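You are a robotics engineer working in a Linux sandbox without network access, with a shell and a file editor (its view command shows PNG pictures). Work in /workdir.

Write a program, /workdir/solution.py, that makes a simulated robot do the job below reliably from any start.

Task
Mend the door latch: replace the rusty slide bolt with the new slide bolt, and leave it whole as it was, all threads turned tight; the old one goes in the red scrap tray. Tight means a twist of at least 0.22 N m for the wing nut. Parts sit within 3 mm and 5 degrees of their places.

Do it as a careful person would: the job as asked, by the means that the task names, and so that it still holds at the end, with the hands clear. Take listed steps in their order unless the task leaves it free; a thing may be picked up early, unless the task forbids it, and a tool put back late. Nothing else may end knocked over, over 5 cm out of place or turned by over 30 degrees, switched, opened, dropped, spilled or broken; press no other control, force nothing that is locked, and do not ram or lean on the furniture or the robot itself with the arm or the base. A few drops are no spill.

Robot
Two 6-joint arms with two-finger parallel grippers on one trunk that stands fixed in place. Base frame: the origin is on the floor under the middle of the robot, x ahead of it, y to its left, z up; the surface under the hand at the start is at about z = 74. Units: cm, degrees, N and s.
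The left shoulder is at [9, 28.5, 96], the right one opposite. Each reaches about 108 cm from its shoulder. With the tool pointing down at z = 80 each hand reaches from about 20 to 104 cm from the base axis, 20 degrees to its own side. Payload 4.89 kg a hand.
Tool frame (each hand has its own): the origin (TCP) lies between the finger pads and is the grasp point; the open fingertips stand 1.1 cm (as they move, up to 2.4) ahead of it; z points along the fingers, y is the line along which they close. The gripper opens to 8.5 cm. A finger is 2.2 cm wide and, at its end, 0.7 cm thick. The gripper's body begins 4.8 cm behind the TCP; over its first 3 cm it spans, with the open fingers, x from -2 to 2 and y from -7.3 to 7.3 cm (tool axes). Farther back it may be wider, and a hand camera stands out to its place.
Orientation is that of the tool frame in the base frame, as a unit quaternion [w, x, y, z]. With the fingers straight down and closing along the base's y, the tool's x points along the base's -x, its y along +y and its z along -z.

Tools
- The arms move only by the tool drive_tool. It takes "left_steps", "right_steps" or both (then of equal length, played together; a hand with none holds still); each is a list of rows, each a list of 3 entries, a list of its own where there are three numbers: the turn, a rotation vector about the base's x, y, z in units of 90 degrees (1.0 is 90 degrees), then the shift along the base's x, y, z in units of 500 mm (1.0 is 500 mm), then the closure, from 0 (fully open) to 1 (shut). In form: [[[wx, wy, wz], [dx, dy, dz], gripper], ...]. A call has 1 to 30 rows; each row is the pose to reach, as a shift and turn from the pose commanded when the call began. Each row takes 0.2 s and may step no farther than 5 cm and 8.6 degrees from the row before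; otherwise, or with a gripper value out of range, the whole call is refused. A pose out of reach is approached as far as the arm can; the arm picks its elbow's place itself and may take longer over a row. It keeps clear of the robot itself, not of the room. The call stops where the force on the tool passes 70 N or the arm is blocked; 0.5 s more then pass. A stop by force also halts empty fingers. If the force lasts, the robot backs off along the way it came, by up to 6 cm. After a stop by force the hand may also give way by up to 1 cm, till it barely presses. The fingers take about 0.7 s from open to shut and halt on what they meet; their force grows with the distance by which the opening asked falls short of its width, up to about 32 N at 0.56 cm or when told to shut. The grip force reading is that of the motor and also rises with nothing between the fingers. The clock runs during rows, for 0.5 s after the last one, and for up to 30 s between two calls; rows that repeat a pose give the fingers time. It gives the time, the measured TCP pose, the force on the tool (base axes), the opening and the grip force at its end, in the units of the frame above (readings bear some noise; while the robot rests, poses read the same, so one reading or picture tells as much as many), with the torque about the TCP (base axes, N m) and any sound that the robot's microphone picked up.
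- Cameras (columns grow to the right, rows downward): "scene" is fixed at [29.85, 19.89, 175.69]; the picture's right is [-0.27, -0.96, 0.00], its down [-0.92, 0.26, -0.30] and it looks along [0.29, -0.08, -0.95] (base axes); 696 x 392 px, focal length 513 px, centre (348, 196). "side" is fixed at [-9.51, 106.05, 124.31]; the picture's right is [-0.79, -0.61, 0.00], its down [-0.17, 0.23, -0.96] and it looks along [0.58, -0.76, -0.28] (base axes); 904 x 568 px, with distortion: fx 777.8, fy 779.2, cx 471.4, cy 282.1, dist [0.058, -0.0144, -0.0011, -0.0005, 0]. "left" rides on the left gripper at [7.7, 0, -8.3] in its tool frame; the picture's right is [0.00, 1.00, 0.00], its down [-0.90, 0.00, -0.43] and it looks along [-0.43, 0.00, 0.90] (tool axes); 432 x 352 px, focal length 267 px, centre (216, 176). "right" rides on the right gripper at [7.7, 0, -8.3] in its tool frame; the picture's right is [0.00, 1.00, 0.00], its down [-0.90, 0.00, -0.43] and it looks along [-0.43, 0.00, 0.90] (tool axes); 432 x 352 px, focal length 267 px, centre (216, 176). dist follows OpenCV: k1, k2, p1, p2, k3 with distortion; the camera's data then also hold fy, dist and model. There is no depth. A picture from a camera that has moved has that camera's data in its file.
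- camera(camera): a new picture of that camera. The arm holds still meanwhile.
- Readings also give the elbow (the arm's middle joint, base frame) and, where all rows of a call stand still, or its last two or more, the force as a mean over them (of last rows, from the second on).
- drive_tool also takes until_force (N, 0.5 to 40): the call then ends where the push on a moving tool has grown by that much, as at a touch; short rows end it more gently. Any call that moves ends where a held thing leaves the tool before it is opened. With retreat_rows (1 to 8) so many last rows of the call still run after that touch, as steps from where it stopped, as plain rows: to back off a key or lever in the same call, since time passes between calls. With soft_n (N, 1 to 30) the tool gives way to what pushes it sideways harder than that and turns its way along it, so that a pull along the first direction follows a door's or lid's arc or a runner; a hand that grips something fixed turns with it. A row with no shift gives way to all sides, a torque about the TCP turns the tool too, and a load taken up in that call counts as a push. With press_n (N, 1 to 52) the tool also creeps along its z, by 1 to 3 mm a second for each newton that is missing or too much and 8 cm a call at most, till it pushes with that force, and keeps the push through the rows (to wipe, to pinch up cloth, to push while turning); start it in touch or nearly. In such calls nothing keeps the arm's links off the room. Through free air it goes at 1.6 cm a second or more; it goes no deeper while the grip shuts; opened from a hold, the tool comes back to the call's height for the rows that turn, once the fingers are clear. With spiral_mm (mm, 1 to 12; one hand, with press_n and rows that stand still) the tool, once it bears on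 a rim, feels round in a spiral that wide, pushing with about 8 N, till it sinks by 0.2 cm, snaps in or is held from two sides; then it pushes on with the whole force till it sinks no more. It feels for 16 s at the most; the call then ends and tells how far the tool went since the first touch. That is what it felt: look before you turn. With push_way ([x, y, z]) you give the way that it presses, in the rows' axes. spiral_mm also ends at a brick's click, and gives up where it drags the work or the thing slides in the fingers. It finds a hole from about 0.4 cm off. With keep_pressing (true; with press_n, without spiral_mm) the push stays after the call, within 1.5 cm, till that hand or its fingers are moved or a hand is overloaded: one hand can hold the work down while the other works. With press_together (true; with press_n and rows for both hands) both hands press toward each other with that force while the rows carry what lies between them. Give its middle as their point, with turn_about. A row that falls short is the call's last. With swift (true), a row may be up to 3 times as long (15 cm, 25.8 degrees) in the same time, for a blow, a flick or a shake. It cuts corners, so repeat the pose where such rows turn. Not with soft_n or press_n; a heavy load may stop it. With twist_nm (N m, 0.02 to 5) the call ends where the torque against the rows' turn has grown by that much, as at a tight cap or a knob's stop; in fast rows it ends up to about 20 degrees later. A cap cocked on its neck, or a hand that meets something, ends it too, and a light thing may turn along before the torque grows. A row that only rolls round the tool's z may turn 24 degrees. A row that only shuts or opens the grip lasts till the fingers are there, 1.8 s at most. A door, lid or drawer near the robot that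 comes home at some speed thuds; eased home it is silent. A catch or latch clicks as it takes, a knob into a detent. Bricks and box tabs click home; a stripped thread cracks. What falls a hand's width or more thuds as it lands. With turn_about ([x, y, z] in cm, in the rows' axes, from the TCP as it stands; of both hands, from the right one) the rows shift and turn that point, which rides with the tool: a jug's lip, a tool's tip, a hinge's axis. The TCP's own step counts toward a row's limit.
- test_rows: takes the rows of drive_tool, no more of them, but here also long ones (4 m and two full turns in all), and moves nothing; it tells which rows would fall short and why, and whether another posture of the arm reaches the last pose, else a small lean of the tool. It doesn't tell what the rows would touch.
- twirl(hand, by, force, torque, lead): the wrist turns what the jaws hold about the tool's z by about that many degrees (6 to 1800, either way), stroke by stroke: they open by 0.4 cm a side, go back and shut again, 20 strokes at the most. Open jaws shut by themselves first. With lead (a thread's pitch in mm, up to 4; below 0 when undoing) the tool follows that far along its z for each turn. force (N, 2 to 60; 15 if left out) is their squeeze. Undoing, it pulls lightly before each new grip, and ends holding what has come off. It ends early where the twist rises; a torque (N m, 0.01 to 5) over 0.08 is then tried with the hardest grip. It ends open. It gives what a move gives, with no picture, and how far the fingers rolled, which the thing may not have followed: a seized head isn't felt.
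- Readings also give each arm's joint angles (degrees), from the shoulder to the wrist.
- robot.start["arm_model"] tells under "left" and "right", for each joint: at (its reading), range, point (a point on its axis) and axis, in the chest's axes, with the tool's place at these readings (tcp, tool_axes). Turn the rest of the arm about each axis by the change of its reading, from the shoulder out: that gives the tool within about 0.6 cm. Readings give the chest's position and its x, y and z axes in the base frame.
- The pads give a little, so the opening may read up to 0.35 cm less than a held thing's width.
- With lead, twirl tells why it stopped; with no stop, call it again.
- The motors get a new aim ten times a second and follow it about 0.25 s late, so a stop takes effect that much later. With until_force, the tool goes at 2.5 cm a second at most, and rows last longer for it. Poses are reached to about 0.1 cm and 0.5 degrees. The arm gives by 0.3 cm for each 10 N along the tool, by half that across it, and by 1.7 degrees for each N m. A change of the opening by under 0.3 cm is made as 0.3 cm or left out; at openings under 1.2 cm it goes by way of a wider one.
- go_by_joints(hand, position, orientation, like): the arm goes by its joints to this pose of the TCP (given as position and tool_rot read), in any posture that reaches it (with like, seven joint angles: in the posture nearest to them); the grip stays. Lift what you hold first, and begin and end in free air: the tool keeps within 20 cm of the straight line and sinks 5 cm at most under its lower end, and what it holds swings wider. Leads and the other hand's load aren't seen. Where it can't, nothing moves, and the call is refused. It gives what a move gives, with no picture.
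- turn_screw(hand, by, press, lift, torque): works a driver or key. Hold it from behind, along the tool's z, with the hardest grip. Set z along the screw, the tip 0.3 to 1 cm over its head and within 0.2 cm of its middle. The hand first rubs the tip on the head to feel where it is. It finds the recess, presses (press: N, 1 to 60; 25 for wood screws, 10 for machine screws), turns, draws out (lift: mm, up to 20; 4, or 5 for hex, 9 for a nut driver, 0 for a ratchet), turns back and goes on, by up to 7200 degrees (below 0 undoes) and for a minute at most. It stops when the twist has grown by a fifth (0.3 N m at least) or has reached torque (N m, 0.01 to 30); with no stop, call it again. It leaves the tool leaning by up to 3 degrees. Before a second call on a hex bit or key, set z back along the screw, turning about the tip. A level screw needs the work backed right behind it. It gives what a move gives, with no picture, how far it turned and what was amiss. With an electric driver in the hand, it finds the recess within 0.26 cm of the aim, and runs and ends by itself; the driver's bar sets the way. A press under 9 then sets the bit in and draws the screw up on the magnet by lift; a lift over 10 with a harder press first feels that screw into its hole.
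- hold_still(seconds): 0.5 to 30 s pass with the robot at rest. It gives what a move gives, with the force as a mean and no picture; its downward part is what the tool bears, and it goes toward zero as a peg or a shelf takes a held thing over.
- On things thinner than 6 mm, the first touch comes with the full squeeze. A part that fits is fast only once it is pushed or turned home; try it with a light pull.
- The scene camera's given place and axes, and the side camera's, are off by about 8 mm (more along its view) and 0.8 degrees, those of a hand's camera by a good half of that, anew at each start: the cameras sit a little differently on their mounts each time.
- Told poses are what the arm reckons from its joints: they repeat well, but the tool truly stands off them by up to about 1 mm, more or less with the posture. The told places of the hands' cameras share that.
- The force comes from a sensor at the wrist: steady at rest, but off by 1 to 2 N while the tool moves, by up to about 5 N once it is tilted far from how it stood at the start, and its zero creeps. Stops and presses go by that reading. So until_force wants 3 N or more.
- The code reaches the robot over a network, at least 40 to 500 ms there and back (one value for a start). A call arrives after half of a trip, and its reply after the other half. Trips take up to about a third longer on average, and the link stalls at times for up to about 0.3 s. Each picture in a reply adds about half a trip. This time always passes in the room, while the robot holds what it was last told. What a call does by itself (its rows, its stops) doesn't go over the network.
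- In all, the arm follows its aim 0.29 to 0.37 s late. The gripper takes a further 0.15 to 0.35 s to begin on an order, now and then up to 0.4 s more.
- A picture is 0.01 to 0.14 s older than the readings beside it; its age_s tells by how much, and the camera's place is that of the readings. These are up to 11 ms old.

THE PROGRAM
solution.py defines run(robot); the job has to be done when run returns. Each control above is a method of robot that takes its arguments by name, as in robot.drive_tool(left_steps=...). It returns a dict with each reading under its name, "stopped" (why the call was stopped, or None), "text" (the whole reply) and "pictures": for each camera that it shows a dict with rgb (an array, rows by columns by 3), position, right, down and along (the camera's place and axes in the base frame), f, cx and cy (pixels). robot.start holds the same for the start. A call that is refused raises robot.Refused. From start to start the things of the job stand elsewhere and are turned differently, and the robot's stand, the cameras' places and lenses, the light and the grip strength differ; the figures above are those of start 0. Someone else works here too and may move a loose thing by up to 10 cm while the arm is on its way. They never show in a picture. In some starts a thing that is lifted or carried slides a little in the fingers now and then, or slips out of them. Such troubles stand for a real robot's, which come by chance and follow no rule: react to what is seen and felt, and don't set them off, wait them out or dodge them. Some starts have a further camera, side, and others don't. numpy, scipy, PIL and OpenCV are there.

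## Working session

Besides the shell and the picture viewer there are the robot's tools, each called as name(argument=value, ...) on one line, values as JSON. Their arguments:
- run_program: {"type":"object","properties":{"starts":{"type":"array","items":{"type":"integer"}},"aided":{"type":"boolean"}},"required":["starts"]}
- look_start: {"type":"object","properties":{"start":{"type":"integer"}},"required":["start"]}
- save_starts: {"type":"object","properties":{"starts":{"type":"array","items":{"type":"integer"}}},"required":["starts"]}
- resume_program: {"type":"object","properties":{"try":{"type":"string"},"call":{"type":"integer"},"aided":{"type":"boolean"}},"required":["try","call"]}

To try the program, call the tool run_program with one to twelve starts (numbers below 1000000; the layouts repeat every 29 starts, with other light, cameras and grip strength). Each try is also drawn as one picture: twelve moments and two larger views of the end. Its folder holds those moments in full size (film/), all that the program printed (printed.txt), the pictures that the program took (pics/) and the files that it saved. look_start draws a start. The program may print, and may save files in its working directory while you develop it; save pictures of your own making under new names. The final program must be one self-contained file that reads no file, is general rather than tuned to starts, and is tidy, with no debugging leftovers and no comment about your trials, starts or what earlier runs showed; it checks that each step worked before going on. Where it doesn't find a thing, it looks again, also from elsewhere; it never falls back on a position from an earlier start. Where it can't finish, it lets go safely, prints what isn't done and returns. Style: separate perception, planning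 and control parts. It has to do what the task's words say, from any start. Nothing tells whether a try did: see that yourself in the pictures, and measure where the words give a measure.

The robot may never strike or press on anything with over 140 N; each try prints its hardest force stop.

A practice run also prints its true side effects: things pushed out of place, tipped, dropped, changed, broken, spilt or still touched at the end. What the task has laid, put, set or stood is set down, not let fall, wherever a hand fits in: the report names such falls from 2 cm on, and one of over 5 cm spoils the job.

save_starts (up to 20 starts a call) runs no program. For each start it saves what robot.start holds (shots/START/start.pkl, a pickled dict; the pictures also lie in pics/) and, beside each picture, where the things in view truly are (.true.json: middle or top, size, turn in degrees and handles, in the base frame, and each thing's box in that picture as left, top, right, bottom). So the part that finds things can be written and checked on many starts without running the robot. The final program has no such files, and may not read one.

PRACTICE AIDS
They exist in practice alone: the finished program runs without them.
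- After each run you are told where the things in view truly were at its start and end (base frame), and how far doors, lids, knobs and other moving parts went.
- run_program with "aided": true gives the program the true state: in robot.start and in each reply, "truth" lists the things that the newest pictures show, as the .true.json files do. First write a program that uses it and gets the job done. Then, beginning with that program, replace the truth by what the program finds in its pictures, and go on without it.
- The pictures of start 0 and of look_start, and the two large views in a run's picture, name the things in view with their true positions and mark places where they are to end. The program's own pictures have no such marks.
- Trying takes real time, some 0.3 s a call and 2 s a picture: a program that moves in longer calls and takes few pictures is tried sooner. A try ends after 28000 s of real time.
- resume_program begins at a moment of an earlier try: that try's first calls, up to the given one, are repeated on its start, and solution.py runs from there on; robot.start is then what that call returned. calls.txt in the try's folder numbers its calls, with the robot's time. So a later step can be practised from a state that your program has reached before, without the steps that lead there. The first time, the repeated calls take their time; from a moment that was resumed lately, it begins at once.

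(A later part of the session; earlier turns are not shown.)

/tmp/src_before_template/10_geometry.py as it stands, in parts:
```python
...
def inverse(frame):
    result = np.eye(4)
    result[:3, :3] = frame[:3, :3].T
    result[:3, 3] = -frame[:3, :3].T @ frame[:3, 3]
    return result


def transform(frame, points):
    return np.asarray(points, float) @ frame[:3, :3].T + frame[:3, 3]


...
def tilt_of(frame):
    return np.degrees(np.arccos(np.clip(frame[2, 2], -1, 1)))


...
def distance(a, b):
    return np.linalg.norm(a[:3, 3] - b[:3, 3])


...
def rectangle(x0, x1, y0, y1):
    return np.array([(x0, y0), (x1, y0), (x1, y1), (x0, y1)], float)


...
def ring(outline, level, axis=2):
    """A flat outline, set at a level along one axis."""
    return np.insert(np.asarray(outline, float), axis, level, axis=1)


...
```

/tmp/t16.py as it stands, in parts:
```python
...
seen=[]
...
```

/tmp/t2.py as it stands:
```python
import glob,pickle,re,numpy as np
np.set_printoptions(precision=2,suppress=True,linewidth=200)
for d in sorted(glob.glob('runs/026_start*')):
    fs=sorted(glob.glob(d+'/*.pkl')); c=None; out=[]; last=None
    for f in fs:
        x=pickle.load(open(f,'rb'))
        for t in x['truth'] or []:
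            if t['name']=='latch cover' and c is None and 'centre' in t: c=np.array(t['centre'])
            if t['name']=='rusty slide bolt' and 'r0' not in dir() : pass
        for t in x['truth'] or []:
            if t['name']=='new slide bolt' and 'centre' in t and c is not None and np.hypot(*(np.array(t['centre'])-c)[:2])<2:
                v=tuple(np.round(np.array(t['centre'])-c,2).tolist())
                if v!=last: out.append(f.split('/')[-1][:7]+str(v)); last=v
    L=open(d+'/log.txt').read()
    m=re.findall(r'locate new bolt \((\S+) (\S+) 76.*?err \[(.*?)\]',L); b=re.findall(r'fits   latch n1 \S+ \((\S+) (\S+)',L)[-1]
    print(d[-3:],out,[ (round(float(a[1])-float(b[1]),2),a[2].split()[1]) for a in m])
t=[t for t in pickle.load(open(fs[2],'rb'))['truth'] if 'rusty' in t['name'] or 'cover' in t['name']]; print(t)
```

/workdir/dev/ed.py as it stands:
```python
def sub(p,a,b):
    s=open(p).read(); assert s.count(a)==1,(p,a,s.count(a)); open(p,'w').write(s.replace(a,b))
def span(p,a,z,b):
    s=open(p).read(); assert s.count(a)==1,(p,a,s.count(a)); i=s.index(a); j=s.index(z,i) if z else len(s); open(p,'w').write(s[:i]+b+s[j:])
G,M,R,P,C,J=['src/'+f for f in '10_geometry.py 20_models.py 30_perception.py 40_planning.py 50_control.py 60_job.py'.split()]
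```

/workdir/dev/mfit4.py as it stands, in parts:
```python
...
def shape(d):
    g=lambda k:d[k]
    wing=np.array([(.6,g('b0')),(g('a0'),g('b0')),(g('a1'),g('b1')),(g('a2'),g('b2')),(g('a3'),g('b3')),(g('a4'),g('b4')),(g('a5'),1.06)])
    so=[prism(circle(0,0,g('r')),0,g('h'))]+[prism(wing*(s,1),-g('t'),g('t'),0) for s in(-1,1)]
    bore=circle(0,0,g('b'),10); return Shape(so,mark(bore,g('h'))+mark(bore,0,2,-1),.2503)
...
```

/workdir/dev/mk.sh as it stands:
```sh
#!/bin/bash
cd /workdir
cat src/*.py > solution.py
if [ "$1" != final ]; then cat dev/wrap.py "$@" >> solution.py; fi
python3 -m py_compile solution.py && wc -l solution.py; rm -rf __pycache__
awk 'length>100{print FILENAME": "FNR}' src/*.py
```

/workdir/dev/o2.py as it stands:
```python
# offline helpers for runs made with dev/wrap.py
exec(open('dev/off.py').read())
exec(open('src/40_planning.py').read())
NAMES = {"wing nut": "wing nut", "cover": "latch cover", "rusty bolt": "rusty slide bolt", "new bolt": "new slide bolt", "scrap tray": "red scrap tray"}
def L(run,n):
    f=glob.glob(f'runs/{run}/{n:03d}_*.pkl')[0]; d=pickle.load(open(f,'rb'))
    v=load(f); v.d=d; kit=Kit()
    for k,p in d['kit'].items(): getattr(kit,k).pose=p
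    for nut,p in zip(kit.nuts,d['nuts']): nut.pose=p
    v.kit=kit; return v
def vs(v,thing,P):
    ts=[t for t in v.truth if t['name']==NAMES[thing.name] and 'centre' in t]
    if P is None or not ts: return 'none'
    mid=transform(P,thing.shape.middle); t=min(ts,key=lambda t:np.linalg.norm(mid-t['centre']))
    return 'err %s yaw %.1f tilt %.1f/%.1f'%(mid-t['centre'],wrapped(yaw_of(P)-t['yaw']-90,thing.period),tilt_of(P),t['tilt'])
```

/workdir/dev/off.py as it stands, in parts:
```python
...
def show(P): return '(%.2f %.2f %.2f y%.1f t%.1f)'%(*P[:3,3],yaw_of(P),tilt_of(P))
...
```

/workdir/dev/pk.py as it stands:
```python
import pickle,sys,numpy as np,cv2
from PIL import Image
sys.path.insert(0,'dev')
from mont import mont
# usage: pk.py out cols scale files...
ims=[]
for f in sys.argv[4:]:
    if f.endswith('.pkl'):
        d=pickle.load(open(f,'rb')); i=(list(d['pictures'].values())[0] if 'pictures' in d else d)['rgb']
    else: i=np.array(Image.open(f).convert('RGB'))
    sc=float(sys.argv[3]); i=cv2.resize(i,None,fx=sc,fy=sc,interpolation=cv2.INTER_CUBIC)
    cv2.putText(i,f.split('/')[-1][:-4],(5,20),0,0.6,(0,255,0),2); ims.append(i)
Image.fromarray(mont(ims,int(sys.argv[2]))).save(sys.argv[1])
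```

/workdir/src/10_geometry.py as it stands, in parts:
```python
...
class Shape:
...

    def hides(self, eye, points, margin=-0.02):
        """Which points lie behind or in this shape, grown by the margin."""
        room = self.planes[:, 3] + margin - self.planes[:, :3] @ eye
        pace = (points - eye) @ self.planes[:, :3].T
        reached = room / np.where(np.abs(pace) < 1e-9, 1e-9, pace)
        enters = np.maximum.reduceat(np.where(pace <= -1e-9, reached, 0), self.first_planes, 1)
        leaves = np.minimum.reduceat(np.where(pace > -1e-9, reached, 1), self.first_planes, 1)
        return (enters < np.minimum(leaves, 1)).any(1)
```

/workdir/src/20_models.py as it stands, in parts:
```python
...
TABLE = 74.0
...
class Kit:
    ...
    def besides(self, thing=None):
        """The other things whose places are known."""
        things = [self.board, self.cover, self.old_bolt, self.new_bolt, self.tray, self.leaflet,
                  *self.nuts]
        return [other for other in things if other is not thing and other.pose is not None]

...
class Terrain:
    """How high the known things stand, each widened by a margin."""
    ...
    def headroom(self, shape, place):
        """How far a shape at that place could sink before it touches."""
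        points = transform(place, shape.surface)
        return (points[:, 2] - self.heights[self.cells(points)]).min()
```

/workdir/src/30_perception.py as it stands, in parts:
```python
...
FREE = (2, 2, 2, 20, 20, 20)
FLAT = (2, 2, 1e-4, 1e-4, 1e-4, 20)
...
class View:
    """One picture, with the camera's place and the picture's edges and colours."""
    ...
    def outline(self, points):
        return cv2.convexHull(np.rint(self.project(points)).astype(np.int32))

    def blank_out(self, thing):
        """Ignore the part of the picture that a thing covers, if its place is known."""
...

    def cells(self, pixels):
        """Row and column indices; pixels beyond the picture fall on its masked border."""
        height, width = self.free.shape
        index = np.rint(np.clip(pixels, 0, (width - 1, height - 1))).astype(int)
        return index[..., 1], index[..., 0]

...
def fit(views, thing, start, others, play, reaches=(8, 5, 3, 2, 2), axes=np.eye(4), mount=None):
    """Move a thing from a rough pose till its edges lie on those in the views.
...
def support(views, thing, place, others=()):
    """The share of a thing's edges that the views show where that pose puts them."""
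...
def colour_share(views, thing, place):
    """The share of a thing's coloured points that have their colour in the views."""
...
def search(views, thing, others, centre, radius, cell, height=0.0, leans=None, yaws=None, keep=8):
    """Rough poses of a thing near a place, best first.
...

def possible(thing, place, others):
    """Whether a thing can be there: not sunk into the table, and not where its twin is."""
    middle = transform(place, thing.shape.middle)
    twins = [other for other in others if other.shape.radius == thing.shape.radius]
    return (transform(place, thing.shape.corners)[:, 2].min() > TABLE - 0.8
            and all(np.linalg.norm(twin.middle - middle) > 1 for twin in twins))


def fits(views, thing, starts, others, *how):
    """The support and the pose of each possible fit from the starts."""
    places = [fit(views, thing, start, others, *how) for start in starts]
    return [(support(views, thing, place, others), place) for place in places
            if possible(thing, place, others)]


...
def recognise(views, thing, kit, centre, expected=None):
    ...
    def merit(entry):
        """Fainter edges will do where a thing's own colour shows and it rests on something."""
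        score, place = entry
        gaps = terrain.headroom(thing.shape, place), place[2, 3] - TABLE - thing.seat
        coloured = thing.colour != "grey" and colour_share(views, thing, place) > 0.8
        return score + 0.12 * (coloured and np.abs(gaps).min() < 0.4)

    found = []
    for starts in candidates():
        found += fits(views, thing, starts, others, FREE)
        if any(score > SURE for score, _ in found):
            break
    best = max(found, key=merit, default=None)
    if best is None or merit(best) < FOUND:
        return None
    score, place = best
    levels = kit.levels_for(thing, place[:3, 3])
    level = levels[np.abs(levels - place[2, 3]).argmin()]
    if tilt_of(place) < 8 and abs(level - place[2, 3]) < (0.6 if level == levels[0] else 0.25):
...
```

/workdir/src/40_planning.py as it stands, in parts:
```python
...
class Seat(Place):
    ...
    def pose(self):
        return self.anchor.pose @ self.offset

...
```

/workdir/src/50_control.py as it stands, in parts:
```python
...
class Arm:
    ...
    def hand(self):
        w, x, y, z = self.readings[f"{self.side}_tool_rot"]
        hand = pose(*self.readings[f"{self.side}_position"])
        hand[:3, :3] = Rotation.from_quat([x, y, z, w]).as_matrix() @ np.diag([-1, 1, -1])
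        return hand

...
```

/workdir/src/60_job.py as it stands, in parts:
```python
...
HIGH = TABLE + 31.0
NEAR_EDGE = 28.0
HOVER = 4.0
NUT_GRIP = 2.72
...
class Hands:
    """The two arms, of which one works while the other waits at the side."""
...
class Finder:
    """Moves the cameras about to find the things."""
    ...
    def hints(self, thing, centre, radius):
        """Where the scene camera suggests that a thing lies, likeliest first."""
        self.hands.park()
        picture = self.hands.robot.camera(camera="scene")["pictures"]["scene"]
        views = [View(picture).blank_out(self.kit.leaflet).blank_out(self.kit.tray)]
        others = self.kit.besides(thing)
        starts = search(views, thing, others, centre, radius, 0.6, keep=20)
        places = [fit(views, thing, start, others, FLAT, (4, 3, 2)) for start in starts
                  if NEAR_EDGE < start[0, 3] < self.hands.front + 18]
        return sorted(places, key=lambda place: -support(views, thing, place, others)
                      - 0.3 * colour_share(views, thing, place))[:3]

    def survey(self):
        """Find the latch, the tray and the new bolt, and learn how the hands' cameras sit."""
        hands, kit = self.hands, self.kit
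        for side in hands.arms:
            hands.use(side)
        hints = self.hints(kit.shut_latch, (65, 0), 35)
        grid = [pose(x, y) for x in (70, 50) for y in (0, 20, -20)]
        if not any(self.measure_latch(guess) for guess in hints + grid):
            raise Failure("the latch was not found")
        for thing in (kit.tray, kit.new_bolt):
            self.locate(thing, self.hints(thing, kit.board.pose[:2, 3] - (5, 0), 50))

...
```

run_program(starts=[428,429,430,431,432,433,434,435,436,437,438,439], aided=true)

```text
start 428: the program ran to its end; ended at 921 s after 478 calls; force stops 0; side effects: none; picture: runs/027_start428/film.png
truly, at the start (base frame, cm): new slide bolt middle [73.2, 24.5, 76.0], turned 176.0 degrees; latch cover middle [64.5, -5.0, 78.7], turned -90.0 degrees; wing nut middle [60.1, -5.0, 78.8], turned -90.0 degrees; wing nut middle [68.9, -5.0, 78.8], turned -90.0 degrees; rusty slide bolt middle [64.5, -4.2, 78.6], turned -90.0 degrees; red scrap tray top [65.5, -32.5, 74.4], turned -90.0 degrees; red scrap tray middle [65.5, -32.5, 75.5], turned -90.0 degrees; leaflet middle [90.6, -7.2, 87.3], turned -89.0 degrees
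truly, at the end (base frame, cm): new slide bolt middle [64.6, -4.4, 78.6], turned -90.0 degrees; latch cover middle [64.5, -5.0, 78.7], turned -90.0 degrees; wing nut middle [60.1, -5.0, 78.8], turned 56.0 degrees; wing nut middle [68.9, -5.0, 78.8], turned 54.0 degrees; rusty slide bolt middle [65.5, -32.3, 76.4], turned 0.0 degrees; red scrap tray top [65.5, -32.5, 74.4], turned -90.0 degrees; red scrap tray middle [65.5, -32.5, 75.5], turned -90.0 degrees
The latch is mended.
calls 478 clock 921.2 pics 86

start 429: the program ran to its end; ended at 1030 s after 571 calls; force stops 0; side effects: none; picture: runs/027_start429/film.png
truly, at the start (base frame, cm): new slide bolt middle [54.0, 26.0, 76.0], turned 80.0 degrees; latch cover middle [69.5, 0.0, 78.7], turned -90.0 degrees; wing nut middle [65.1, 0.0, 78.8], turned -90.0 degrees; wing nut middle [73.9, 0.0, 78.8], turned -90.0 degrees; rusty slide bolt middle [69.5, 0.8, 78.6], turned -90.0 degrees; red scrap tray top [70.5, -27.5, 74.4], turned -90.0 degrees; red scrap tray middle [70.5, -27.5, 75.5], turned -90.0 degrees
truly, at the end (base frame, cm): new slide bolt middle [69.5, 0.6, 78.6], turned -90.0 degrees; latch cover middle [69.5, 0.0, 78.7], turned -90.0 degrees; wing nut middle [65.1, 0.0, 78.8], turned 55.0 degrees; wing nut middle [73.9, 0.0, 78.8], turned -129.0 degrees; rusty slide bolt middle [70.7, -27.4, 76.4], turned 0.0 degrees; red scrap tray top [70.5, -27.5, 74.4], turned -90.0 degrees
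wing nut: it is no longer where it was
The latch is mended.
calls 571 clock 1030.3 pics 107

start 430: the program ran to its end; ended at 894 s after 491 calls; force stops 0; side effects: none; picture: runs/027_start430/film.png
truly, at the start (base frame, cm): new slide bolt middle [55.9, 21.3, 76.0], turned 38.0 degrees; latch cover middle [74.5, 0.0, 78.7], turned -90.0 degrees; wing nut middle [70.1, 0.0, 78.8], turned -90.0 degrees; wing nut middle [78.9, 0.0, 78.8], turned -90.0 degrees; rusty slide bolt middle [74.5, 0.8, 78.6], turned -90.0 degrees; red scrap tray top [75.5, -27.5, 74.4], turned -90.0 degrees; red scrap tray middle [75.5, -27.5, 75.5], turned -90.0 degrees
truly, at the end (base frame, cm): new slide bolt middle [74.5, 0.6, 78.6], turned -90.0 degrees; latch cover middle [74.5, 0.0, 78.7], turned -90.0 degrees; wing nut middle [70.1, 0.0, 78.8], turned 53.0 degrees; wing nut middle [78.9, 0.0, 78.8], turned 50.0 degrees; rusty slide bolt middle [75.8, -27.4, 76.4], turned 0.0 degrees; red scrap tray top [75.5, -27.5, 74.4], turned -90.0 degrees
The latch is mended.
calls 491 clock 894.0 pics 89

start 431: the program ran to its end; ended at 941 s after 492 calls; force stops 0; side effects: none; picture: runs/027_start431/film.png
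truly, at the start (base frame, cm): new slide bolt middle [69.6, 39.6, 76.0], turned 30.0 degrees; latch cover middle [74.5, 0.0, 78.7], turned -90.0 degrees; wing nut middle [70.1, 0.0, 78.8], turned -90.0 degrees; wing nut middle [78.9, 0.0, 78.8], turned -90.0 degrees; rusty slide bolt middle [74.5, 0.8, 78.6], turned -90.0 degrees; red scrap tray top [75.5, -27.5, 74.4], turned -90.0 degrees; red scrap tray middle [75.5, -27.5, 75.5], turned -90.0 degrees
truly, at the end (base frame, cm): new slide bolt middle [74.5, 0.8, 78.6], turned -90.0 degrees; latch cover middle [74.5, 0.0, 78.7], turned -90.0 degrees; wing nut middle [70.1, 0.0, 78.8], turned 52.0 degrees; wing nut middle [78.9, 0.0, 78.8], turned 51.0 degrees; rusty slide bolt middle [75.4, -27.4, 76.4], turned 0.0 degrees; red scrap tray top [75.5, -27.5, 74.4], turned -90.0 degrees
The latch is mended.
calls 492 clock 941.3 pics 88

start 432: the program ran to its end; ended at 1082 s after 489 calls; force stops 0; side effects: none; picture: runs/027_start432/film.png
truly, at the start (base frame, cm): new slide bolt middle [62.9, 37.9, 76.0], turned -137.0 degrees; latch cover middle [69.5, 10.0, 78.7], turned -90.0 degrees; wing nut middle [65.1, 10.0, 78.8], turned -90.0 degrees; wing nut middle [73.9, 10.0, 78.8], turned -90.0 degrees; rusty slide bolt middle [69.5, 10.8, 78.6], turned -90.0 degrees; red scrap tray top [70.5, -17.5, 74.4], turned -90.0 degrees; red scrap tray middle [70.5, -17.5, 75.5], turned -90.0 degrees; leaflet middle [95.8, 11.1, 87.3], turned -90.0 degrees
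truly, at the end (base frame, cm): new slide bolt middle [69.6, 10.8, 78.6], turned -90.0 degrees; latch cover middle [69.5, 10.0, 78.7], turned -90.0 degrees; wing nut middle [65.1, 10.0, 78.8], turned -126.0 degrees; wing nut middle [73.9, 10.0, 78.8], turned -127.0 degrees; rusty slide bolt middle [70.4, -17.4, 76.4], turned 0.0 degrees; red scrap tray top [70.5, -17.5, 74.4], turned -90.0 degrees
The latch is mended.
calls 489 clock 1081.3 pics 87

start 433: the program ran to its end; ended at 930 s after 483 calls; force stops 0; side effects: none; picture: runs/027_start433/film.png
truly, at the start (base frame, cm): new slide bolt middle [54.6, 16.6, 76.0], turned -159.0 degrees; latch cover middle [69.5, -5.0, 78.7], turned -90.0 degrees; wing nut middle [65.1, -5.0, 78.8], turned -90.0 degrees; wing nut middle [73.9, -5.0, 78.8], turned -90.0 degrees; rusty slide bolt middle [69.5, -4.2, 78.6], turned -90.0 degrees; red scrap tray top [70.5, -32.5, 74.4], turned -90.0 degrees; red scrap tray middle [70.5, -32.5, 75.5], turned -90.0 degrees; leaflet middle [92.3, 0.7, 87.3], turned -76.0 degrees
truly, at the end (base frame, cm): new slide bolt middle [69.5, -4.3, 78.6], turned -90.0 degrees; latch cover middle [69.5, -5.0, 78.7], turned -90.0 degrees; wing nut middle [65.1, -5.0, 78.8], turned 54.0 degrees; wing nut middle [73.9, -5.0, 78.8], turned -128.0 degrees; rusty slide bolt middle [70.4, -32.3, 76.4], turned 0.0 degrees; red scrap tray top [70.5, -32.5, 74.4], turned -90.0 degrees
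The latch is mended.
calls 483 clock 930.1 pics 86

start 434: the program ran to its end; ended at 915 s after 492 calls; force stops 0; side effects: none; picture: runs/027_start434/film.png
truly, at the start (base frame, cm): new slide bolt middle [48.5, 12.9, 76.0], turned -138.0 degrees; latch cover middle [64.5, -5.0, 78.7], turned -90.0 degrees; wing nut middle [60.1, -5.0, 78.8], turned -90.0 degrees; wing nut middle [68.9, -5.0, 78.8], turned -90.0 degrees; rusty slide bolt middle [64.5, -4.2, 78.6], turned -90.0 degrees; red scrap tray top [65.5, -32.5, 74.4], turned -90.0 degrees; red scrap tray middle [65.5, -32.5, 75.5], turned -90.0 degrees
truly, at the end (base frame, cm): new slide bolt middle [64.6, -4.3, 78.6], turned -90.0 degrees; latch cover middle [64.4, -5.0, 78.7], turned -90.0 degrees; wing nut middle [60.1, -5.0, 78.8], turned 53.0 degrees; wing nut middle [68.9, -5.0, 78.8], turned -127.0 degrees; rusty slide bolt middle [65.6, -32.6, 76.4], turned 0.0 degrees; red scrap tray top [65.5, -32.5, 74.4], turned -90.0 degrees; red scrap tray middle [65.5, -32.5, 75.5], turned -90.0 degrees
The latch is mended.
calls 492 clock 915.2 pics 88

start 435: the program ran to its end; ended at 881 s after 486 calls; force stops 0; side effects: none; picture: runs/027_start435/film.png
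truly, at the start (base frame, cm): new slide bolt middle [57.8, 30.5, 76.0], turned -159.0 degrees; latch cover middle [69.5, 10.0, 78.7], turned -90.0 degrees; wing nut middle [65.1, 10.0, 78.8], turned -90.0 degrees; wing nut middle [73.9, 10.0, 78.8], turned -90.0 degrees; rusty slide bolt middle [69.5, 10.8, 78.6], turned -90.0 degrees; red scrap tray top [70.5, -17.5, 74.4], turned -90.0 degrees; red scrap tray middle [70.5, -17.5, 75.5], turned -90.0 degrees
truly, at the end (base frame, cm): new slide bolt middle [69.5, 10.7, 78.6], turned -90.0 degrees; latch cover middle [69.5, 10.0, 78.7], turned -90.0 degrees; wing nut middle [65.1, 10.0, 78.8], turned -125.0 degrees; wing nut middle [73.9, 10.0, 78.8], turned -131.0 degrees; rusty slide bolt middle [70.4, -17.4, 76.4], turned 0.0 degrees; red scrap tray top [70.5, -17.5, 74.4], turned -90.0 degrees
The latch is mended.
calls 486 clock 880.5 pics 86

start 436: the program ran to its end; ended at 938 s after 485 calls; force stops 0; side effects: none; picture: runs/027_start436/film.png
truly, at the start (base frame, cm): new slide bolt middle [73.1, 25.3, 76.0], turned -78.0 degrees; latch cover middle [74.5, -5.0, 78.7], turned -90.0 degrees; wing nut middle [70.1, -5.0, 78.8], turned -90.0 degrees; wing nut middle [78.9, -5.0, 78.8], turned -90.0 degrees; rusty slide bolt middle [74.5, -4.2, 78.6], turned -90.0 degrees; red scrap tray top [75.5, -32.5, 74.4], turned -90.0 degrees; red scrap tray middle [75.5, -32.5, 75.5], turned -90.0 degrees; leaflet middle [96.9, -1.7, 87.3], turned -89.0 degrees
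truly, at the end (base frame, cm): new slide bolt middle [74.5, -4.3, 78.6], turned -90.0 degrees; latch cover middle [74.5, -5.1, 78.7], turned -90.0 degrees; wing nut middle [70.1, -5.0, 78.8], turned -125.0 degrees; wing nut middle [78.9, -5.0, 78.8], turned 52.0 degrees; rusty slide bolt middle [75.3, -32.3, 76.4], turned 180.0 degrees; red scrap tray top [75.5, -32.5, 74.4], turned -90.0 degrees
The latch is mended.
calls 485 clock 937.7 pics 86

start 437: the program ran to its end; ended at 881 s after 492 calls; force stops 0; side effects: none; picture: runs/027_start437/film.png
truly, at the start (base frame, cm): new slide bolt middle [43.0, 23.5, 76.0], turned 92.0 degrees; latch cover middle [69.5, 10.0, 78.7], turned -90.0 degrees; wing nut middle [65.1, 10.0, 78.8], turned -90.0 degrees; wing nut middle [73.9, 10.0, 78.8], turned -90.0 degrees; rusty slide bolt middle [69.5, 10.8, 78.6], turned -90.0 degrees; red scrap tray top [70.5, -17.5, 74.4], turned -90.0 degrees; red scrap tray middle [70.5, -17.5, 75.5], turned -90.0 degrees
truly, at the end (base frame, cm): new slide bolt middle [69.4, 10.8, 78.6], turned -90.0 degrees; latch cover middle [69.5, 10.1, 78.7], turned -90.0 degrees; wing nut middle [65.1, 10.0, 78.8], turned -122.0 degrees; wing nut middle [73.9, 10.0, 78.8], turned 55.0 degrees; rusty slide bolt middle [70.4, -17.2, 76.4], turned 0.0 degrees; red scrap tray top [70.5, -17.5, 74.4], turned -90.0 degrees
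The latch is mended.
calls 492 clock 881.3 pics 89

start 438: the program ran to its end; ended at 1131 s after 522 calls; force stops 0; side effects: none; picture: runs/027_start438/film.png
truly, at the start (base frame, cm): new slide bolt middle [63.7, 34.1, 76.0], turned -178.0 degrees; latch cover middle [74.5, -5.0, 78.7], turned -90.0 degrees; wing nut middle [70.1, -5.0, 78.8], turned -90.0 degrees; wing nut middle [78.9, -5.0, 78.8], turned -90.0 degrees; rusty slide bolt middle [74.5, -4.2, 78.6], turned -90.0 degrees; red scrap tray top [75.5, -32.5, 74.4], turned -90.0 degrees; red scrap tray middle [75.5, -32.5, 75.5], turned -90.0 degrees
truly, at the end (base frame, cm): new slide bolt middle [74.5, -4.2, 78.6], turned -90.0 degrees; latch cover middle [74.5, -5.0, 78.7], turned -90.0 degrees; wing nut middle [70.1, -5.0, 78.8], turned -127.0 degrees; wing nut middle [78.9, -5.0, 78.8], turned 55.0 degrees; rusty slide bolt middle [75.7, -32.4, 76.4], turned -180.0 degrees; red scrap tray top [75.5, -32.5, 74.4], turned -90.0 degrees
The latch is mended.
calls 522 clock 1130.9 pics 94

start 439: the program ran to its end; ended at 902 s after 521 calls; force stops 0; side effects: none; picture: runs/027_start439/film.png
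truly, at the start (base frame, cm): new slide bolt middle [48.4, 9.7, 76.0], turned 111.0 degrees; latch cover middle [69.5, -5.0, 78.7], turned -90.0 degrees; wing nut middle [65.1, -5.0, 78.8], turned -90.0 degrees; wing nut middle [73.9, -5.0, 78.8], turned -90.0 degrees; rusty slide bolt middle [69.5, -4.2, 78.6], turned -90.0 degrees; red scrap tray top [70.5, -32.5, 74.4], turned -90.0 degrees; red scrap tray middle [70.5, -32.5, 75.5], turned -90.0 degrees; leaflet middle [90.4, 2.5, 87.3], turned -90.0 degrees
truly, at the end (base frame, cm): new slide bolt middle [69.5, -4.3, 78.6], turned -90.0 degrees; latch cover middle [69.5, -5.0, 78.7], turned -90.0 degrees; wing nut middle [65.1, -5.0, 78.8], turned 54.0 degrees; wing nut middle [73.9, -5.0, 78.8], turned -128.0 degrees; rusty slide bolt middle [70.3, -32.4, 76.4], turned 0.0 degrees; red scrap tray top [70.5, -32.5, 74.4], turned -90.0 degrees
new bolt: it slipped in the fingers
The latch is mended.
calls 521 clock 902.2 pics 92
```

```bash
cd /workdir; python3 dev/sm.py 027 | cut -c1-170; sed -i 's/026_start/027_start/' /tmp/t2.py; python3 /tmp/t2.py | head -12 | cut -c1-250; grep -c 'feel<slide' runs/027*/log.txt | cut -c15- | tr '\n' ' '; cat /tmp/r0.txt /tmp/r1.txt | grep 022_ | awk '/none/ || /\[.*(0\.[4-9]|[1-9]\.[0-9]).*\]/' | cut -c1-150; grep -v start /tmp/r?.txt
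```

```text
== runs/027_start428
== runs/027_start429
    [59 75] recognise new bolt None
    [72 96] recognise new bolt None
    [78 106] recognise new bolt None
    [85 121] recognise new bolt None
    [92 136] recognise new bolt None
    [99 150] recognise new bolt None
    [467 834] pick raised Setback('it is no longer where it was')
== runs/027_start430
    [270 471] inhand new bolt 0.73 slid 0.89 dxy -0.06 0.01 tilt 1.5 err [-0.03, -0.02, -0.11] -0.1
== runs/027_start431
== runs/027_start432
== runs/027_start433
== runs/027_start434
== runs/027_start435
    [274 478] inhand new bolt 0.76 slid 0.49 dxy 0.00 -0.01 tilt 0.4 err [0.04, 0.03, -0.47] -0.5
== runs/027_start436
== runs/027_start437
    [274 477] inhand new bolt 0.80 slid 0.40 dxy -0.05 0.00 tilt 0.5 err [-0.08, 0.05, -0.11] -0.5
    [312 526] inhand cover 0.66 slid 0.72 dxy -0.04 -0.04 tilt 1.7 err [0.0, 0.02, -0.0] 0.7
== runs/027_start438
== runs/027_start439
    [59 70] locate new bolt (48.11 10.03 74.00 y-159.1 t0.0) err [-0.29  0.33  0.  ] yaw -0.1 truetilt 0.0
    [272 457]      l move<carry 30  (53.16 6.07 83.28 y-36.7 t0.1) w0.00 F [ 0.4  0.  -0.7] M [0.01 0.08 0.03] stopped in row 6 (left hand): the held thing left the tool;
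    [272 457] put raised Setback('it slipped in the fingers')
428 ['057_put(0.0, 0.6, 4.2)', '058_con(0.1, 0.6, -0.1)'] [(0.6, '0.04'), (0.64, '0.08')]
429 ['073_put(0.0, 0.7, 4.3)', '074_con(0.0, 0.6, -0.1)'] [(0.65, '0.11'), (0.68, '0.14')]
430 ['057_put(0.1, 0.8, 3.5)', '058_put(0.1, 0.7, 1.6)', '059_put(0.1, 0.8, 1.6)', '060_put(0.0, 0.8, 1.5)', '061_con(0.0, 0.6, -0.1)'] [(0.71, '0.09'), (0.66, '0.04')]
431 ['057_put(0.0, 0.8, 4.3)', '058_put(0.1, 0.7, 1.6)', '059_put(0.1, 0.8, 1.6)', '060_con(0.0, 0.8, -0.1)'] [(0.79, '0.'), (0.77, '-0.02')]
432 ['057_put(0.0, 0.7, 4.3)', '058_put(0.1, 0.7, 1.6)', '059_con(0.1, 0.8, -0.1)'] [(0.78, '-0.05'), (0.79, '-0.04')]
433 ['057_put(0.0, 0.7, 4.0)', '058_con(0.0, 0.7, -0.1)'] [(0.69, '-0.02'), (0.67, '-0.04')]
434 ['057_put(0.0, 0.7, 4.2)', '058_con(0.1, 0.7, -0.1)'] [(0.69, '-0.04'), (0.7, '-0.03')]
435 ['057_put(-0.1, 0.7, 4.3)', '058_con(0.0, 0.7, -0.1)'] [(0.69, '-0.02'), (0.7, '-0.01')]
436 ['057_put(-0.1, 0.7, 4.3)', '058_con(0.0, 0.7, -0.1)'] [(0.69, '-0.02'), (0.73, '0.02')]
437 ['057_put(0.0, 0.7, 4.0)', '058_put(0.1, 0.7, 1.6)', '060_con(-0.1, 0.8, -0.1)'] [(0.84, '-0.'), (0.83, '-0.01')]
438 ['061_put(-0.1, 0.6, 4.3)', '062_con(0.0, 0.6, -0.1)', '093_con(0.0, 0.8, -0.1)'] [(0.6, '-0.01'), (0.56, '-0.05'), (0.74, '-0.07')]
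439 ['063_put(-0.1, 0.7, 4.3)', '064_con(0.0, 0.7, -0.1)'] [(0.72, '0.'), (0.73, '0.01')]
428/log.txt:0 429/log.txt:0 430/log.txt:0 431/log.txt:0 432/log.txt:0 433/log.txt:0 434/log.txt:0 435/log.txt:0 436/log.txt:0 437/log.txt:0 438/log.txt:1 439/log.txt:0 022_start377 36 wing nut err [ 0.48 -0.2   0.87] yaw 0.3 tilt 2.0/0.0 was 74.95 2.5
022_start379 63 wing nut err [ 0.35 -0.01 -1.02] yaw 60.6 tilt 164.9/0.0 was 76.34 1.5
022_start383 30 wing nut err [ 0.25 -0.15 -0.98] yaw 27.0 tilt 165.7/0.0 was 76.32 0.8
022_start383 32 wing nut err [ 0.23  0.1  -1.02] yaw -11.7 tilt 166.6/0.0 was 76.34 7.3
022_start385 83 wing nut err [ 0.44  0.2  -0.61] yaw 35.5 tilt 82.2/90.0 was 76.35 82.3
022_start384 62 wing nut err [ 0.16  0.41 -1.36] yaw 25.9 tilt 90.8/90.0 was 75.76 90.2
022_start384 92 wing nut err [-0.06  0.41  0.4 ] yaw -23.8 tilt 116.2/90.0 was 77.14 91.0
/tmp/r0.txt:217 4
/tmp/r0.txt:181 31
/tmp/r1.txt:226 15
/tmp/r1.txt:199 17
```

```bash
cd /workdir; python3 - <<'E'
exec(open('dev/ed.py').read())
sub(R,'''        gaps = terrain.headroom(thing.shape, place), place[2, 3] - TABLE - thing.seat
        coloured = thing.colour != "grey" and colour_share(views, thing, place) > 0.8
        return score + 0.12 * (coloured and np.abs(gaps).min() < 0.4)
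''','''        coloured = thing.colour != "grey" and colour_share(views, thing, place) > 0.8
        seated = tilt_of(place) < 5 and abs(place[2, 3] - TABLE - thing.seat) < 0.3
        rests = seated or abs(terrain.headroom(thing.shape, place)) < 0.4
        return score + 0.12 * (coloured and rests)
''')
E
grep -v '^\[[0-9 ]*\]      ' runs/027_start429/log.txt | sed -n '/hints new bolt/,/locate new bolt/p' | cut -c1-150; grep 'hints new' runs/023_start400/log.txt runs/022_start3{77,79}/log.txt| cut -c1-170; python3 dev/pk.py v/a.png 1 1.5 runs/027_start429/018_hints_s.pkl
```

```text
[53 67] hints new bolt [] cpu 0.3
[56 71]    pic 019_locate_l.pkl
[59 75]    pic 020_locate_l.pkl
[59 75] fits   new bolt n0 0.00 None cpu 0.0
[59 75] fits   new bolt n8 0.38 (57.82 2.70 76.83 y179.7 t10.5) cpu 0.1
[59 75] fits   new bolt n16 0.40 (59.68 -0.78 76.22 y2.0 t86.5) cpu 0.3
[59 75] recognise new bolt None cpu 4.2
[62 83]    pic 021_locate_l.pkl
[65 86]    pic 022_locate_l.pkl
[65 86] fits   new bolt n0 0.00 None cpu 0.0
[65 86] fits   new bolt n8 0.60 (60.77 3.38 74.62 y-0.6 t7.8) cpu 0.1
[65 86] fits   new bolt n16 0.41 (59.71 1.77 76.02 y0.3 t92.4) cpu 0.3
[65 86] recognise new bolt (60.77 3.38 74.62 y-0.6 t7.8) cpu 4.1
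[69 93]    pic 023_confirm_l.pkl
[72 96]    pic 024_confirm_l.pkl
[72 96] fits   new bolt n1 0.00 None cpu 0.0
[72 96] fits   new bolt n8 0.30 (57.32 -2.07 73.72 y-0.2 t1.1) cpu 0.1
[72 96] fits   new bolt n16 0.41 (59.17 -1.54 75.20 y-179.8 t59.4) cpu 0.3
[72 96] recognise new bolt None cpu 3.9
[75 102]    pic 025_locate_l.pkl
[78 106]    pic 026_locate_l.pkl
[78 106] fits   new bolt n0 0.00 None cpu 0.0
[78 106] fits   new bolt n8 0.20 (57.00 -3.71 75.08 y179.3 t10.8) cpu 0.1
[78 106] fits   new bolt n16 0.46 (58.29 -0.71 77.28 y166.7 t78.3) cpu 0.3
[78 106] recognise new bolt None cpu 3.9
[82 117]    pic 027_locate_r.pkl
[85 121]    pic 028_locate_r.pkl
[85 121] fits   new bolt n0 0.00 None cpu 0.0
[85 121] fits   new bolt n8 0.45 (79.15 -5.31 77.55 y-0.2 t21.2) cpu 0.1
[85 121] fits   new bolt n16 0.19 (78.25 -18.25 84.19 y-88.8 t49.0) cpu 0.3
[85 121] recognise new bolt None cpu 4.0
[89 132]    pic 029_locate_l.pkl
[92 136]    pic 030_locate_l.pkl
[92 136] fits   new bolt n0 0.00 None cpu 0.0
[92 136] fits   new bolt n8 0.28 (60.92 11.02 75.12 y-178.4 t5.8) cpu 0.1
[92 136] fits   new bolt n16 0.43 (59.77 4.74 76.42 y-6.8 t93.4) cpu 0.2
[92 136] recognise new bolt None cpu 3.8
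[96 146]    pic 031_locate_r.pkl
[99 150]    pic 032_locate_r.pkl
[99 150] fits   new bolt n0 0.00 None cpu 0.0
[99 150] fits   new bolt n8 0.27 (56.31 -20.45 76.54 y179.8 t10.3) cpu 0.1
[99 150] fits   new bolt n16 0.35 (57.15 -3.65 75.06 y-179.4 t15.0) cpu 0.3
[99 150] recognise new bolt None cpu 3.6
[103 160]    pic 033_locate_l.pkl
[106 163]    pic 034_locate_l.pkl
[106 163] fits   new bolt n0 0.00 None cpu 0.0
[106 163] fits   new bolt n8 0.81 (54.01 25.89 74.34 y169.8 t0.9) cpu 0.1
[106 163] recognise new bolt (54.02 26.00 74.00 y169.8 t0.0) cpu 0.5
[110 166]    pic 035_confirm_l.pkl
[113 169]    pic 036_confirm_l.pkl
[113 169] fits   new bolt n1 0.79 (54.01 26.03 74.15 y169.7 t0.2) cpu 0.0
[113 169] recognise new bolt (54.03 26.00 74.00 y169.8 t0.0) cpu 0.0
[113 169] locate new bolt (54.03 26.00 74.00 y169.8 t0.0) err [0.03 0.   0.  ] yaw -0.2 truetilt 0.0 cpu 28.6
runs/023_start400/log.txt:[60 84] hints new bolt ['(53.24 29.30 74.00 y169.9 t0.0)', '(53.24 29.37 74.00 y-10.4 t0.0)', '(69.73 18.97 74.00 y90.3 t0.0)'] cpu 0.6
runs/022_start377/log.txt:[53 79] hints new bolt ['(56.18 29.10 74.00 y-69.9 t0.0)', '(55.57 28.88 74.00 y110.2 t0.0)', '(58.74 13.53 74.00 y-2.2 t0.0)'] cpu 0.5
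runs/022_start379/log.txt:[53 68] hints new bolt ['(42.31 22.66 74.00 y-177.7 t0.0)', '(42.29 23.19 74.00 y2.2 t0.0)', '(40.86 22.46 74.00 y-165.3 t0.0)'] cpu 0.4
```

View /workdir/v/a.png

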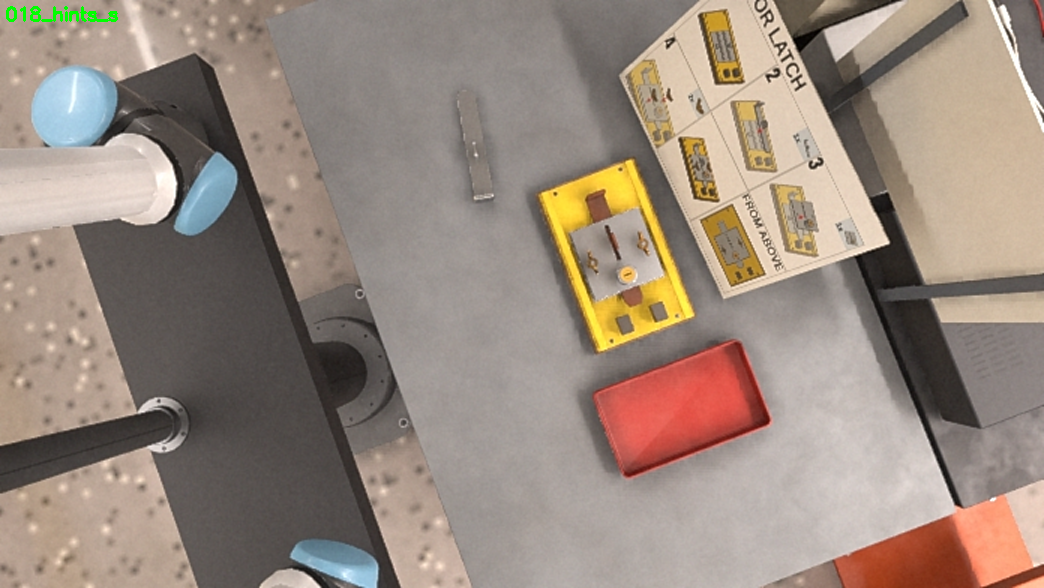

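```bash
cd /workdir; cp -r src /tmp/src_027; python3 - <<'E'
exec(open('dev/ed.py').read())
sub(G,'''    def hides(self, eye''','''    def contains(self, points, depth):
        """Which points lie at least that deep in one of the solids."""
        outside = points @ self.planes[:, :3].T > self.planes[:, 3] - depth
        return ~np.logical_or.reduceat(outside, self.first_planes, 1).all(1)

    def hides(self, eye''')
span(R,'def possible(','def fits(','''def possible(thing, place, others):
    """Whether a thing can be there: not sunk into the table or another thing, nor on its twin."""
    points, middle = transform(place, thing.shape.points), transform(place, thing.shape.middle)
    for other in others:
        twin = other.shape.radius == thing.shape.radius
        sunk = other.shape.contains(transform(inverse(other.pose), points), 0.25)
        if sunk.mean() > 0.08 or (twin and np.linalg.norm(other.middle - middle) < 1):
            return False
    return points[:, 2].min() > TABLE - 0.8


''')
sub(R,'''        found += fits(views, thing, starts, others, FREE)
''','''        found += [(score, place) for score, place in fits(views, thing, starts, others, FREE)
                  if terrain.headroom(thing.shape, place) < 1.2]
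''')
sub(R,'''    def cells(self, pixels):''','''    def confine(self, corners):
        """Ignore the picture outside a convex area."""
        area = np.zeros_like(self.free)
        cv2.fillConvexPoly(area, self.outline(corners), 1)
        self.free &= area
        return self

    def cells(self, pixels):''')
span(J,'''        views = [View(picture).blank_out''','''        return sorted(places''','''        area = rectangle(NEAR_EDGE, min(self.hands.front + 26, FAR_EDGE), -SIDE_EDGE, SIDE_EDGE)
        views = [View(picture).confine(ring(area, TABLE))]
        for known in (self.kit.leaflet, self.kit.tray, self.kit.board):
            views[0].blank_out(known)
        others = self.kit.besides(thing)
        places = [fit(views, thing, start, others, FLAT, (4, 3, 2))
                  for start in search(views, thing, others, centre, radius, 0.6, keep=20)]
''')
sub(J,"NEAR_EDGE = 28.0\n","NEAR_EDGE, FAR_EDGE, SIDE_EDGE = 24.0, 110.0, 58.0\n")
E
cat > /tmp/t5.py <<'E'
# hints offline, old and new code
import sys
old=len(sys.argv)>1
src=open('dev/o2.py').read()
exec(src)
exec(open('src/50_control.py').read()); exec(open('/tmp/src_027/60_job.py' if old else 'src/60_job.py').read())
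class Rb:
    def camera(s,camera): return s.d
class H:
    front=Hands.front
    def park(s): pass
import collections
ranks=collections.defaultdict(list); seen=set()
for f in sorted(glob.glob('runs/0[12]*_start*/*hints_s.pkl'),reverse=True):
    run=f.split('/')[1]
    if int(run[:3])<19: continue
    key=(run[4:],f.split('/')[2][:3])
    if key in seen: continue
    seen.add(key)
    v=L(run,int(key[1])); kit=v.kit; h=H(); h.kit=kit; h.robot=Rb(); h.robot.d=v.d
    th,name=(kit.shut_latch,'latch cover') if kit.board.pose is None else (kit.tray,'red scrap tray') if kit.tray.pose is None else (kit.new_bolt,'new slide bolt')
    hs=Finder(h).hints(th,*(((65,0),35) if th is kit.shut_latch else (kit.board.pose[:2,3]-(5,0),50)))
    T=[t['centre'] for t in v.truth if t['name']==name and 'centre' in t]
    if not T: continue
    r=next((i for i,p in enumerate(hs) if np.hypot(*(p[:2,3]-T[0][:2]))<6),9)
    ranks[th.name].append(r)
    if r: print(run,th.name,r,T[0],[p[:2,3].round() for p in hs])
print({k:collections.Counter(v) for k,v in ranks.items()})
E
(OMP_NUM_THREADS=1 python3 /tmp/t5.py > /tmp/n.txt 2>&1 & OMP_NUM_THREADS=1 python3 /tmp/t5.py old > /tmp/o.txt 2>&1; wait); cat /tmp/o.txt; echo NEW; cat /tmp/n.txt
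```

```text
027_start429 new bolt 9 [54.0, 26.0, 76.0] []
022_start381 new bolt 9 [48.4, 9.7, 76.0] []
020_start363 new bolt 9 [46.8, 9.2, 76.0] [array([32., -4.]), array([32., -2.]), array([32., -3.])]
{'new bolt': Counter({0: 84, 9: 3}), 'latch': Counter({0: 87}), 'scrap tray': Counter({0: 11})}
NEW
027_start429 new bolt 9 [54.0, 26.0, 76.0] [array([27., -4.]), array([27.,  3.]), array([27., -2.])]
026_start419 new bolt 9 [62.1, 26.6, 76.0] [array([28., -8.]), array([ 28., -10.]), array([ 28., -11.])]
024_start412 new bolt 9 [72.6, 35.3, 76.0] [array([26.,  0.]), array([26., -8.]), array([26., -0.])]
023_start400 new bolt 1 [54.0, 26.0, 76.0] [array([25.,  7.]), array([53., 29.]), array([25.,  4.])]
022_start381 new bolt 2 [48.4, 9.7, 76.0] [array([ 51., -44.]), array([ 53., -45.]), array([51., 10.])]
022_start380 new bolt 9 [63.7, 34.1, 76.0] [array([28.,  6.]), array([28.,  6.]), array([28.,  4.])]
020_start363 new bolt 9 [46.8, 9.2, 76.0] [array([32., -4.]), array([32., -2.]), array([32., -3.])]
{'new bolt': Counter({0: 80, 9: 5, 1: 1, 2: 1}), 'latch': Counter({0: 87}), 'scrap tray': Counter({0: 11})}
```

```bash
cd /workdir; python3 - <<'E'
exec(open('dev/ed.py').read())
span(J,'''        places = [fit(views, thing, start, others, FLAT, (4, 3, 2))''','''    def survey''','''        places = [fit(views, thing, start, others, FLAT, (4, 3, 2))
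                  for start in search(views, thing, others, centre, radius, 0.6, keep=60)]
        places.sort(key=lambda place: -support(views, thing, place, others)
                    - 0.3 * colour_share(views, thing, place))
        return [place for k, place in enumerate(places)
                if all(distance(place, better) > 6 for better in places[:k])][:4]

''')
sub(J,"= 24.0, 110.0, 58.0","= 30.0, 110.0, 58.0")
E
OMP_NUM_THREADS=1 python3 /tmp/t5.py;  python3 dev/pk.py v/a.png 2 1 runs/020_start363/018_hints_s.pkl runs/022_start381/018_hints_s.pkl
```

```text
Still running in the background as job /tmp/bash_jobs.1000/1394c0394edf (pid 10366).
```

View /workdir/v/a.png

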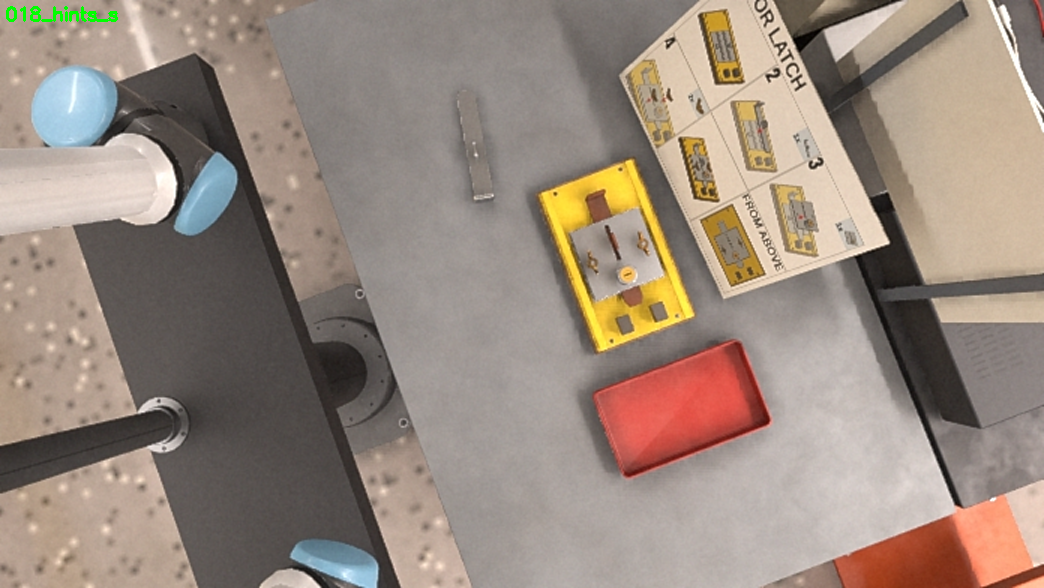

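```bash
cat /tmp/bash_jobs.1000/1394c0394edf/std{out,err}
```

```text
022_start381 new bolt 1 [48.4, 9.7, 76.0] [array([ 51., -44.]), array([51., 10.]), array([ 54., -51.]), array([ 62., -53.])]
020_start363 new bolt 1 [46.8, 9.2, 76.0] [array([32., -4.]), array([48., 10.]), array([32.,  8.]), array([ 31., -47.])]
{'new bolt': Counter({0: 85, 1: 2}), 'latch': Counter({0: 87}), 'scrap tray': Counter({0: 11})}
```

View /workdir/v/a.png

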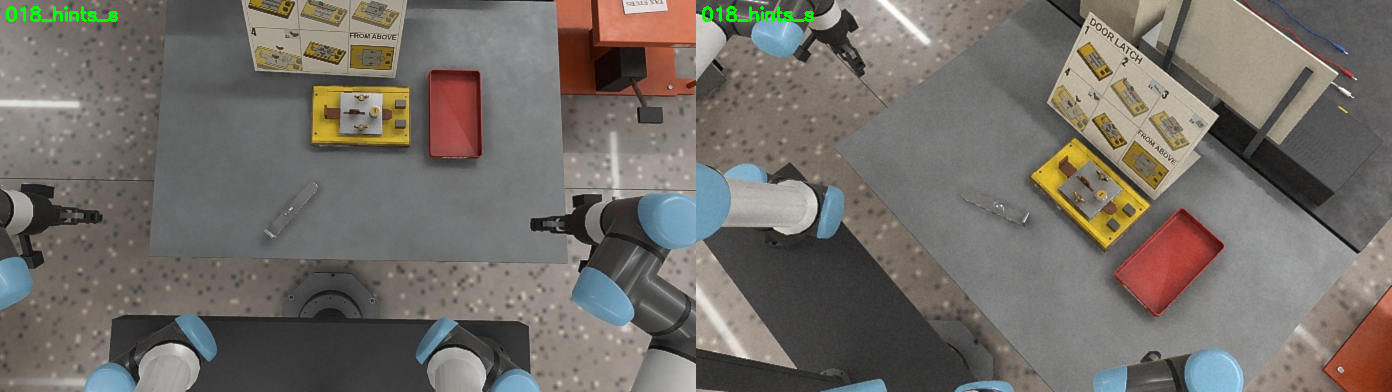

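```bash
cd /workdir; dev/mk.sh; cat > /tmp/t6.py <<'E'
exec(open('dev/o2.py').read())
for n in (20,22,24,26,28,30,32,34):
    V=[L('027_start429',k) for k in (n-1,n)]; kit=V[1].kit; th=kit.new_bolt
    for v in V: v.blank_out(kit.leaflet)
    oth=kit.besides(th); T=Terrain(oth,0); c=V[1].hand[:2,3]
    st=search(V,th,oth,c,12,.35,6)+search(V,th,oth,c,10,.52,4,th.leans,keep=16)
    f=[(s,p) for s,p in fits(V,th,st,oth,FREE) if T.headroom(th.shape,p)<1.2]
    s,p=max(f,key=lambda e:e[0],default=(0,np.eye(4))); print(n,'%.2f'%s,show(p),'grey %.2f'%colour_share(V,th,p))
E
python3 /tmp/t6.py; (OMP_NUM_THREADS=1 python3 /tmp/t4.py 022 0 > /tmp/r0.txt 2>&1; OMP_NUM_THREADS=1 python3 /tmp/t4.py 020 0 >> /tmp/r0.txt 2>&1) & (OMP_NUM_THREADS=1 python3 /tmp/t4.py 022 1 > /tmp/r1.txt 2>&1;  OMP_NUM_THREADS=1 python3 /tmp/t4.py 020 1 >> /tmp/r1.txt 2>&1) & wait;  cat /tmp/r0.txt /tmp/r1.txt | awk '/none/ || /\[.*(0\.[4-9]|[1-9]\.[0-9]).*\]/ || !/wing nut/' | cut -c1-150
```

```text
1853 solution.py
20 0.38 (59.64 2.56 77.86 y-4.3 t76.3) grey 1.00
22 0.39 (59.79 2.17 76.42 y-177.8 t92.8) grey 1.00
24 0.43 (58.66 -0.22 75.33 y178.7 t76.5) grey 1.00
26 0.46 (59.08 -1.25 76.56 y178.1 t101.7) grey 1.00
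28 0.17 (78.15 -13.85 84.49 y-95.0 t47.8) grey 0.58
30 0.44 (59.78 4.74 76.46 y-7.2 t93.4) grey 0.79
32 0.35 (57.15 -3.65 75.03 y-179.4 t14.9) grey 1.00
34 0.81 (54.01 25.89 74.34 y169.8 t0.9) grey 1.00
Still running in the background as job /tmp/bash_jobs.1000/34081b2fe7c0 (pid 10465).
```

```bash
tail -n +10 /tmp/bash_jobs.1000/34081b2fe7c0/stdout; cat /tmp/bash_jobs.1000/34081b2fe7c0/stderr
```

```text
022_start377 36 wing nut err [ 0.48 -0.2   0.87] yaw 0.3 tilt 2.0/0.0 was 74.95 2.5
181 29
020_start359 117 wing nut none was 77.16 63.6
217 4
199 15
020_start362 127 wing nut err [-0.2   1.04  0.97] yaw 78.7 tilt 59.3/90.0 was 74.67 86.8
226 13
```

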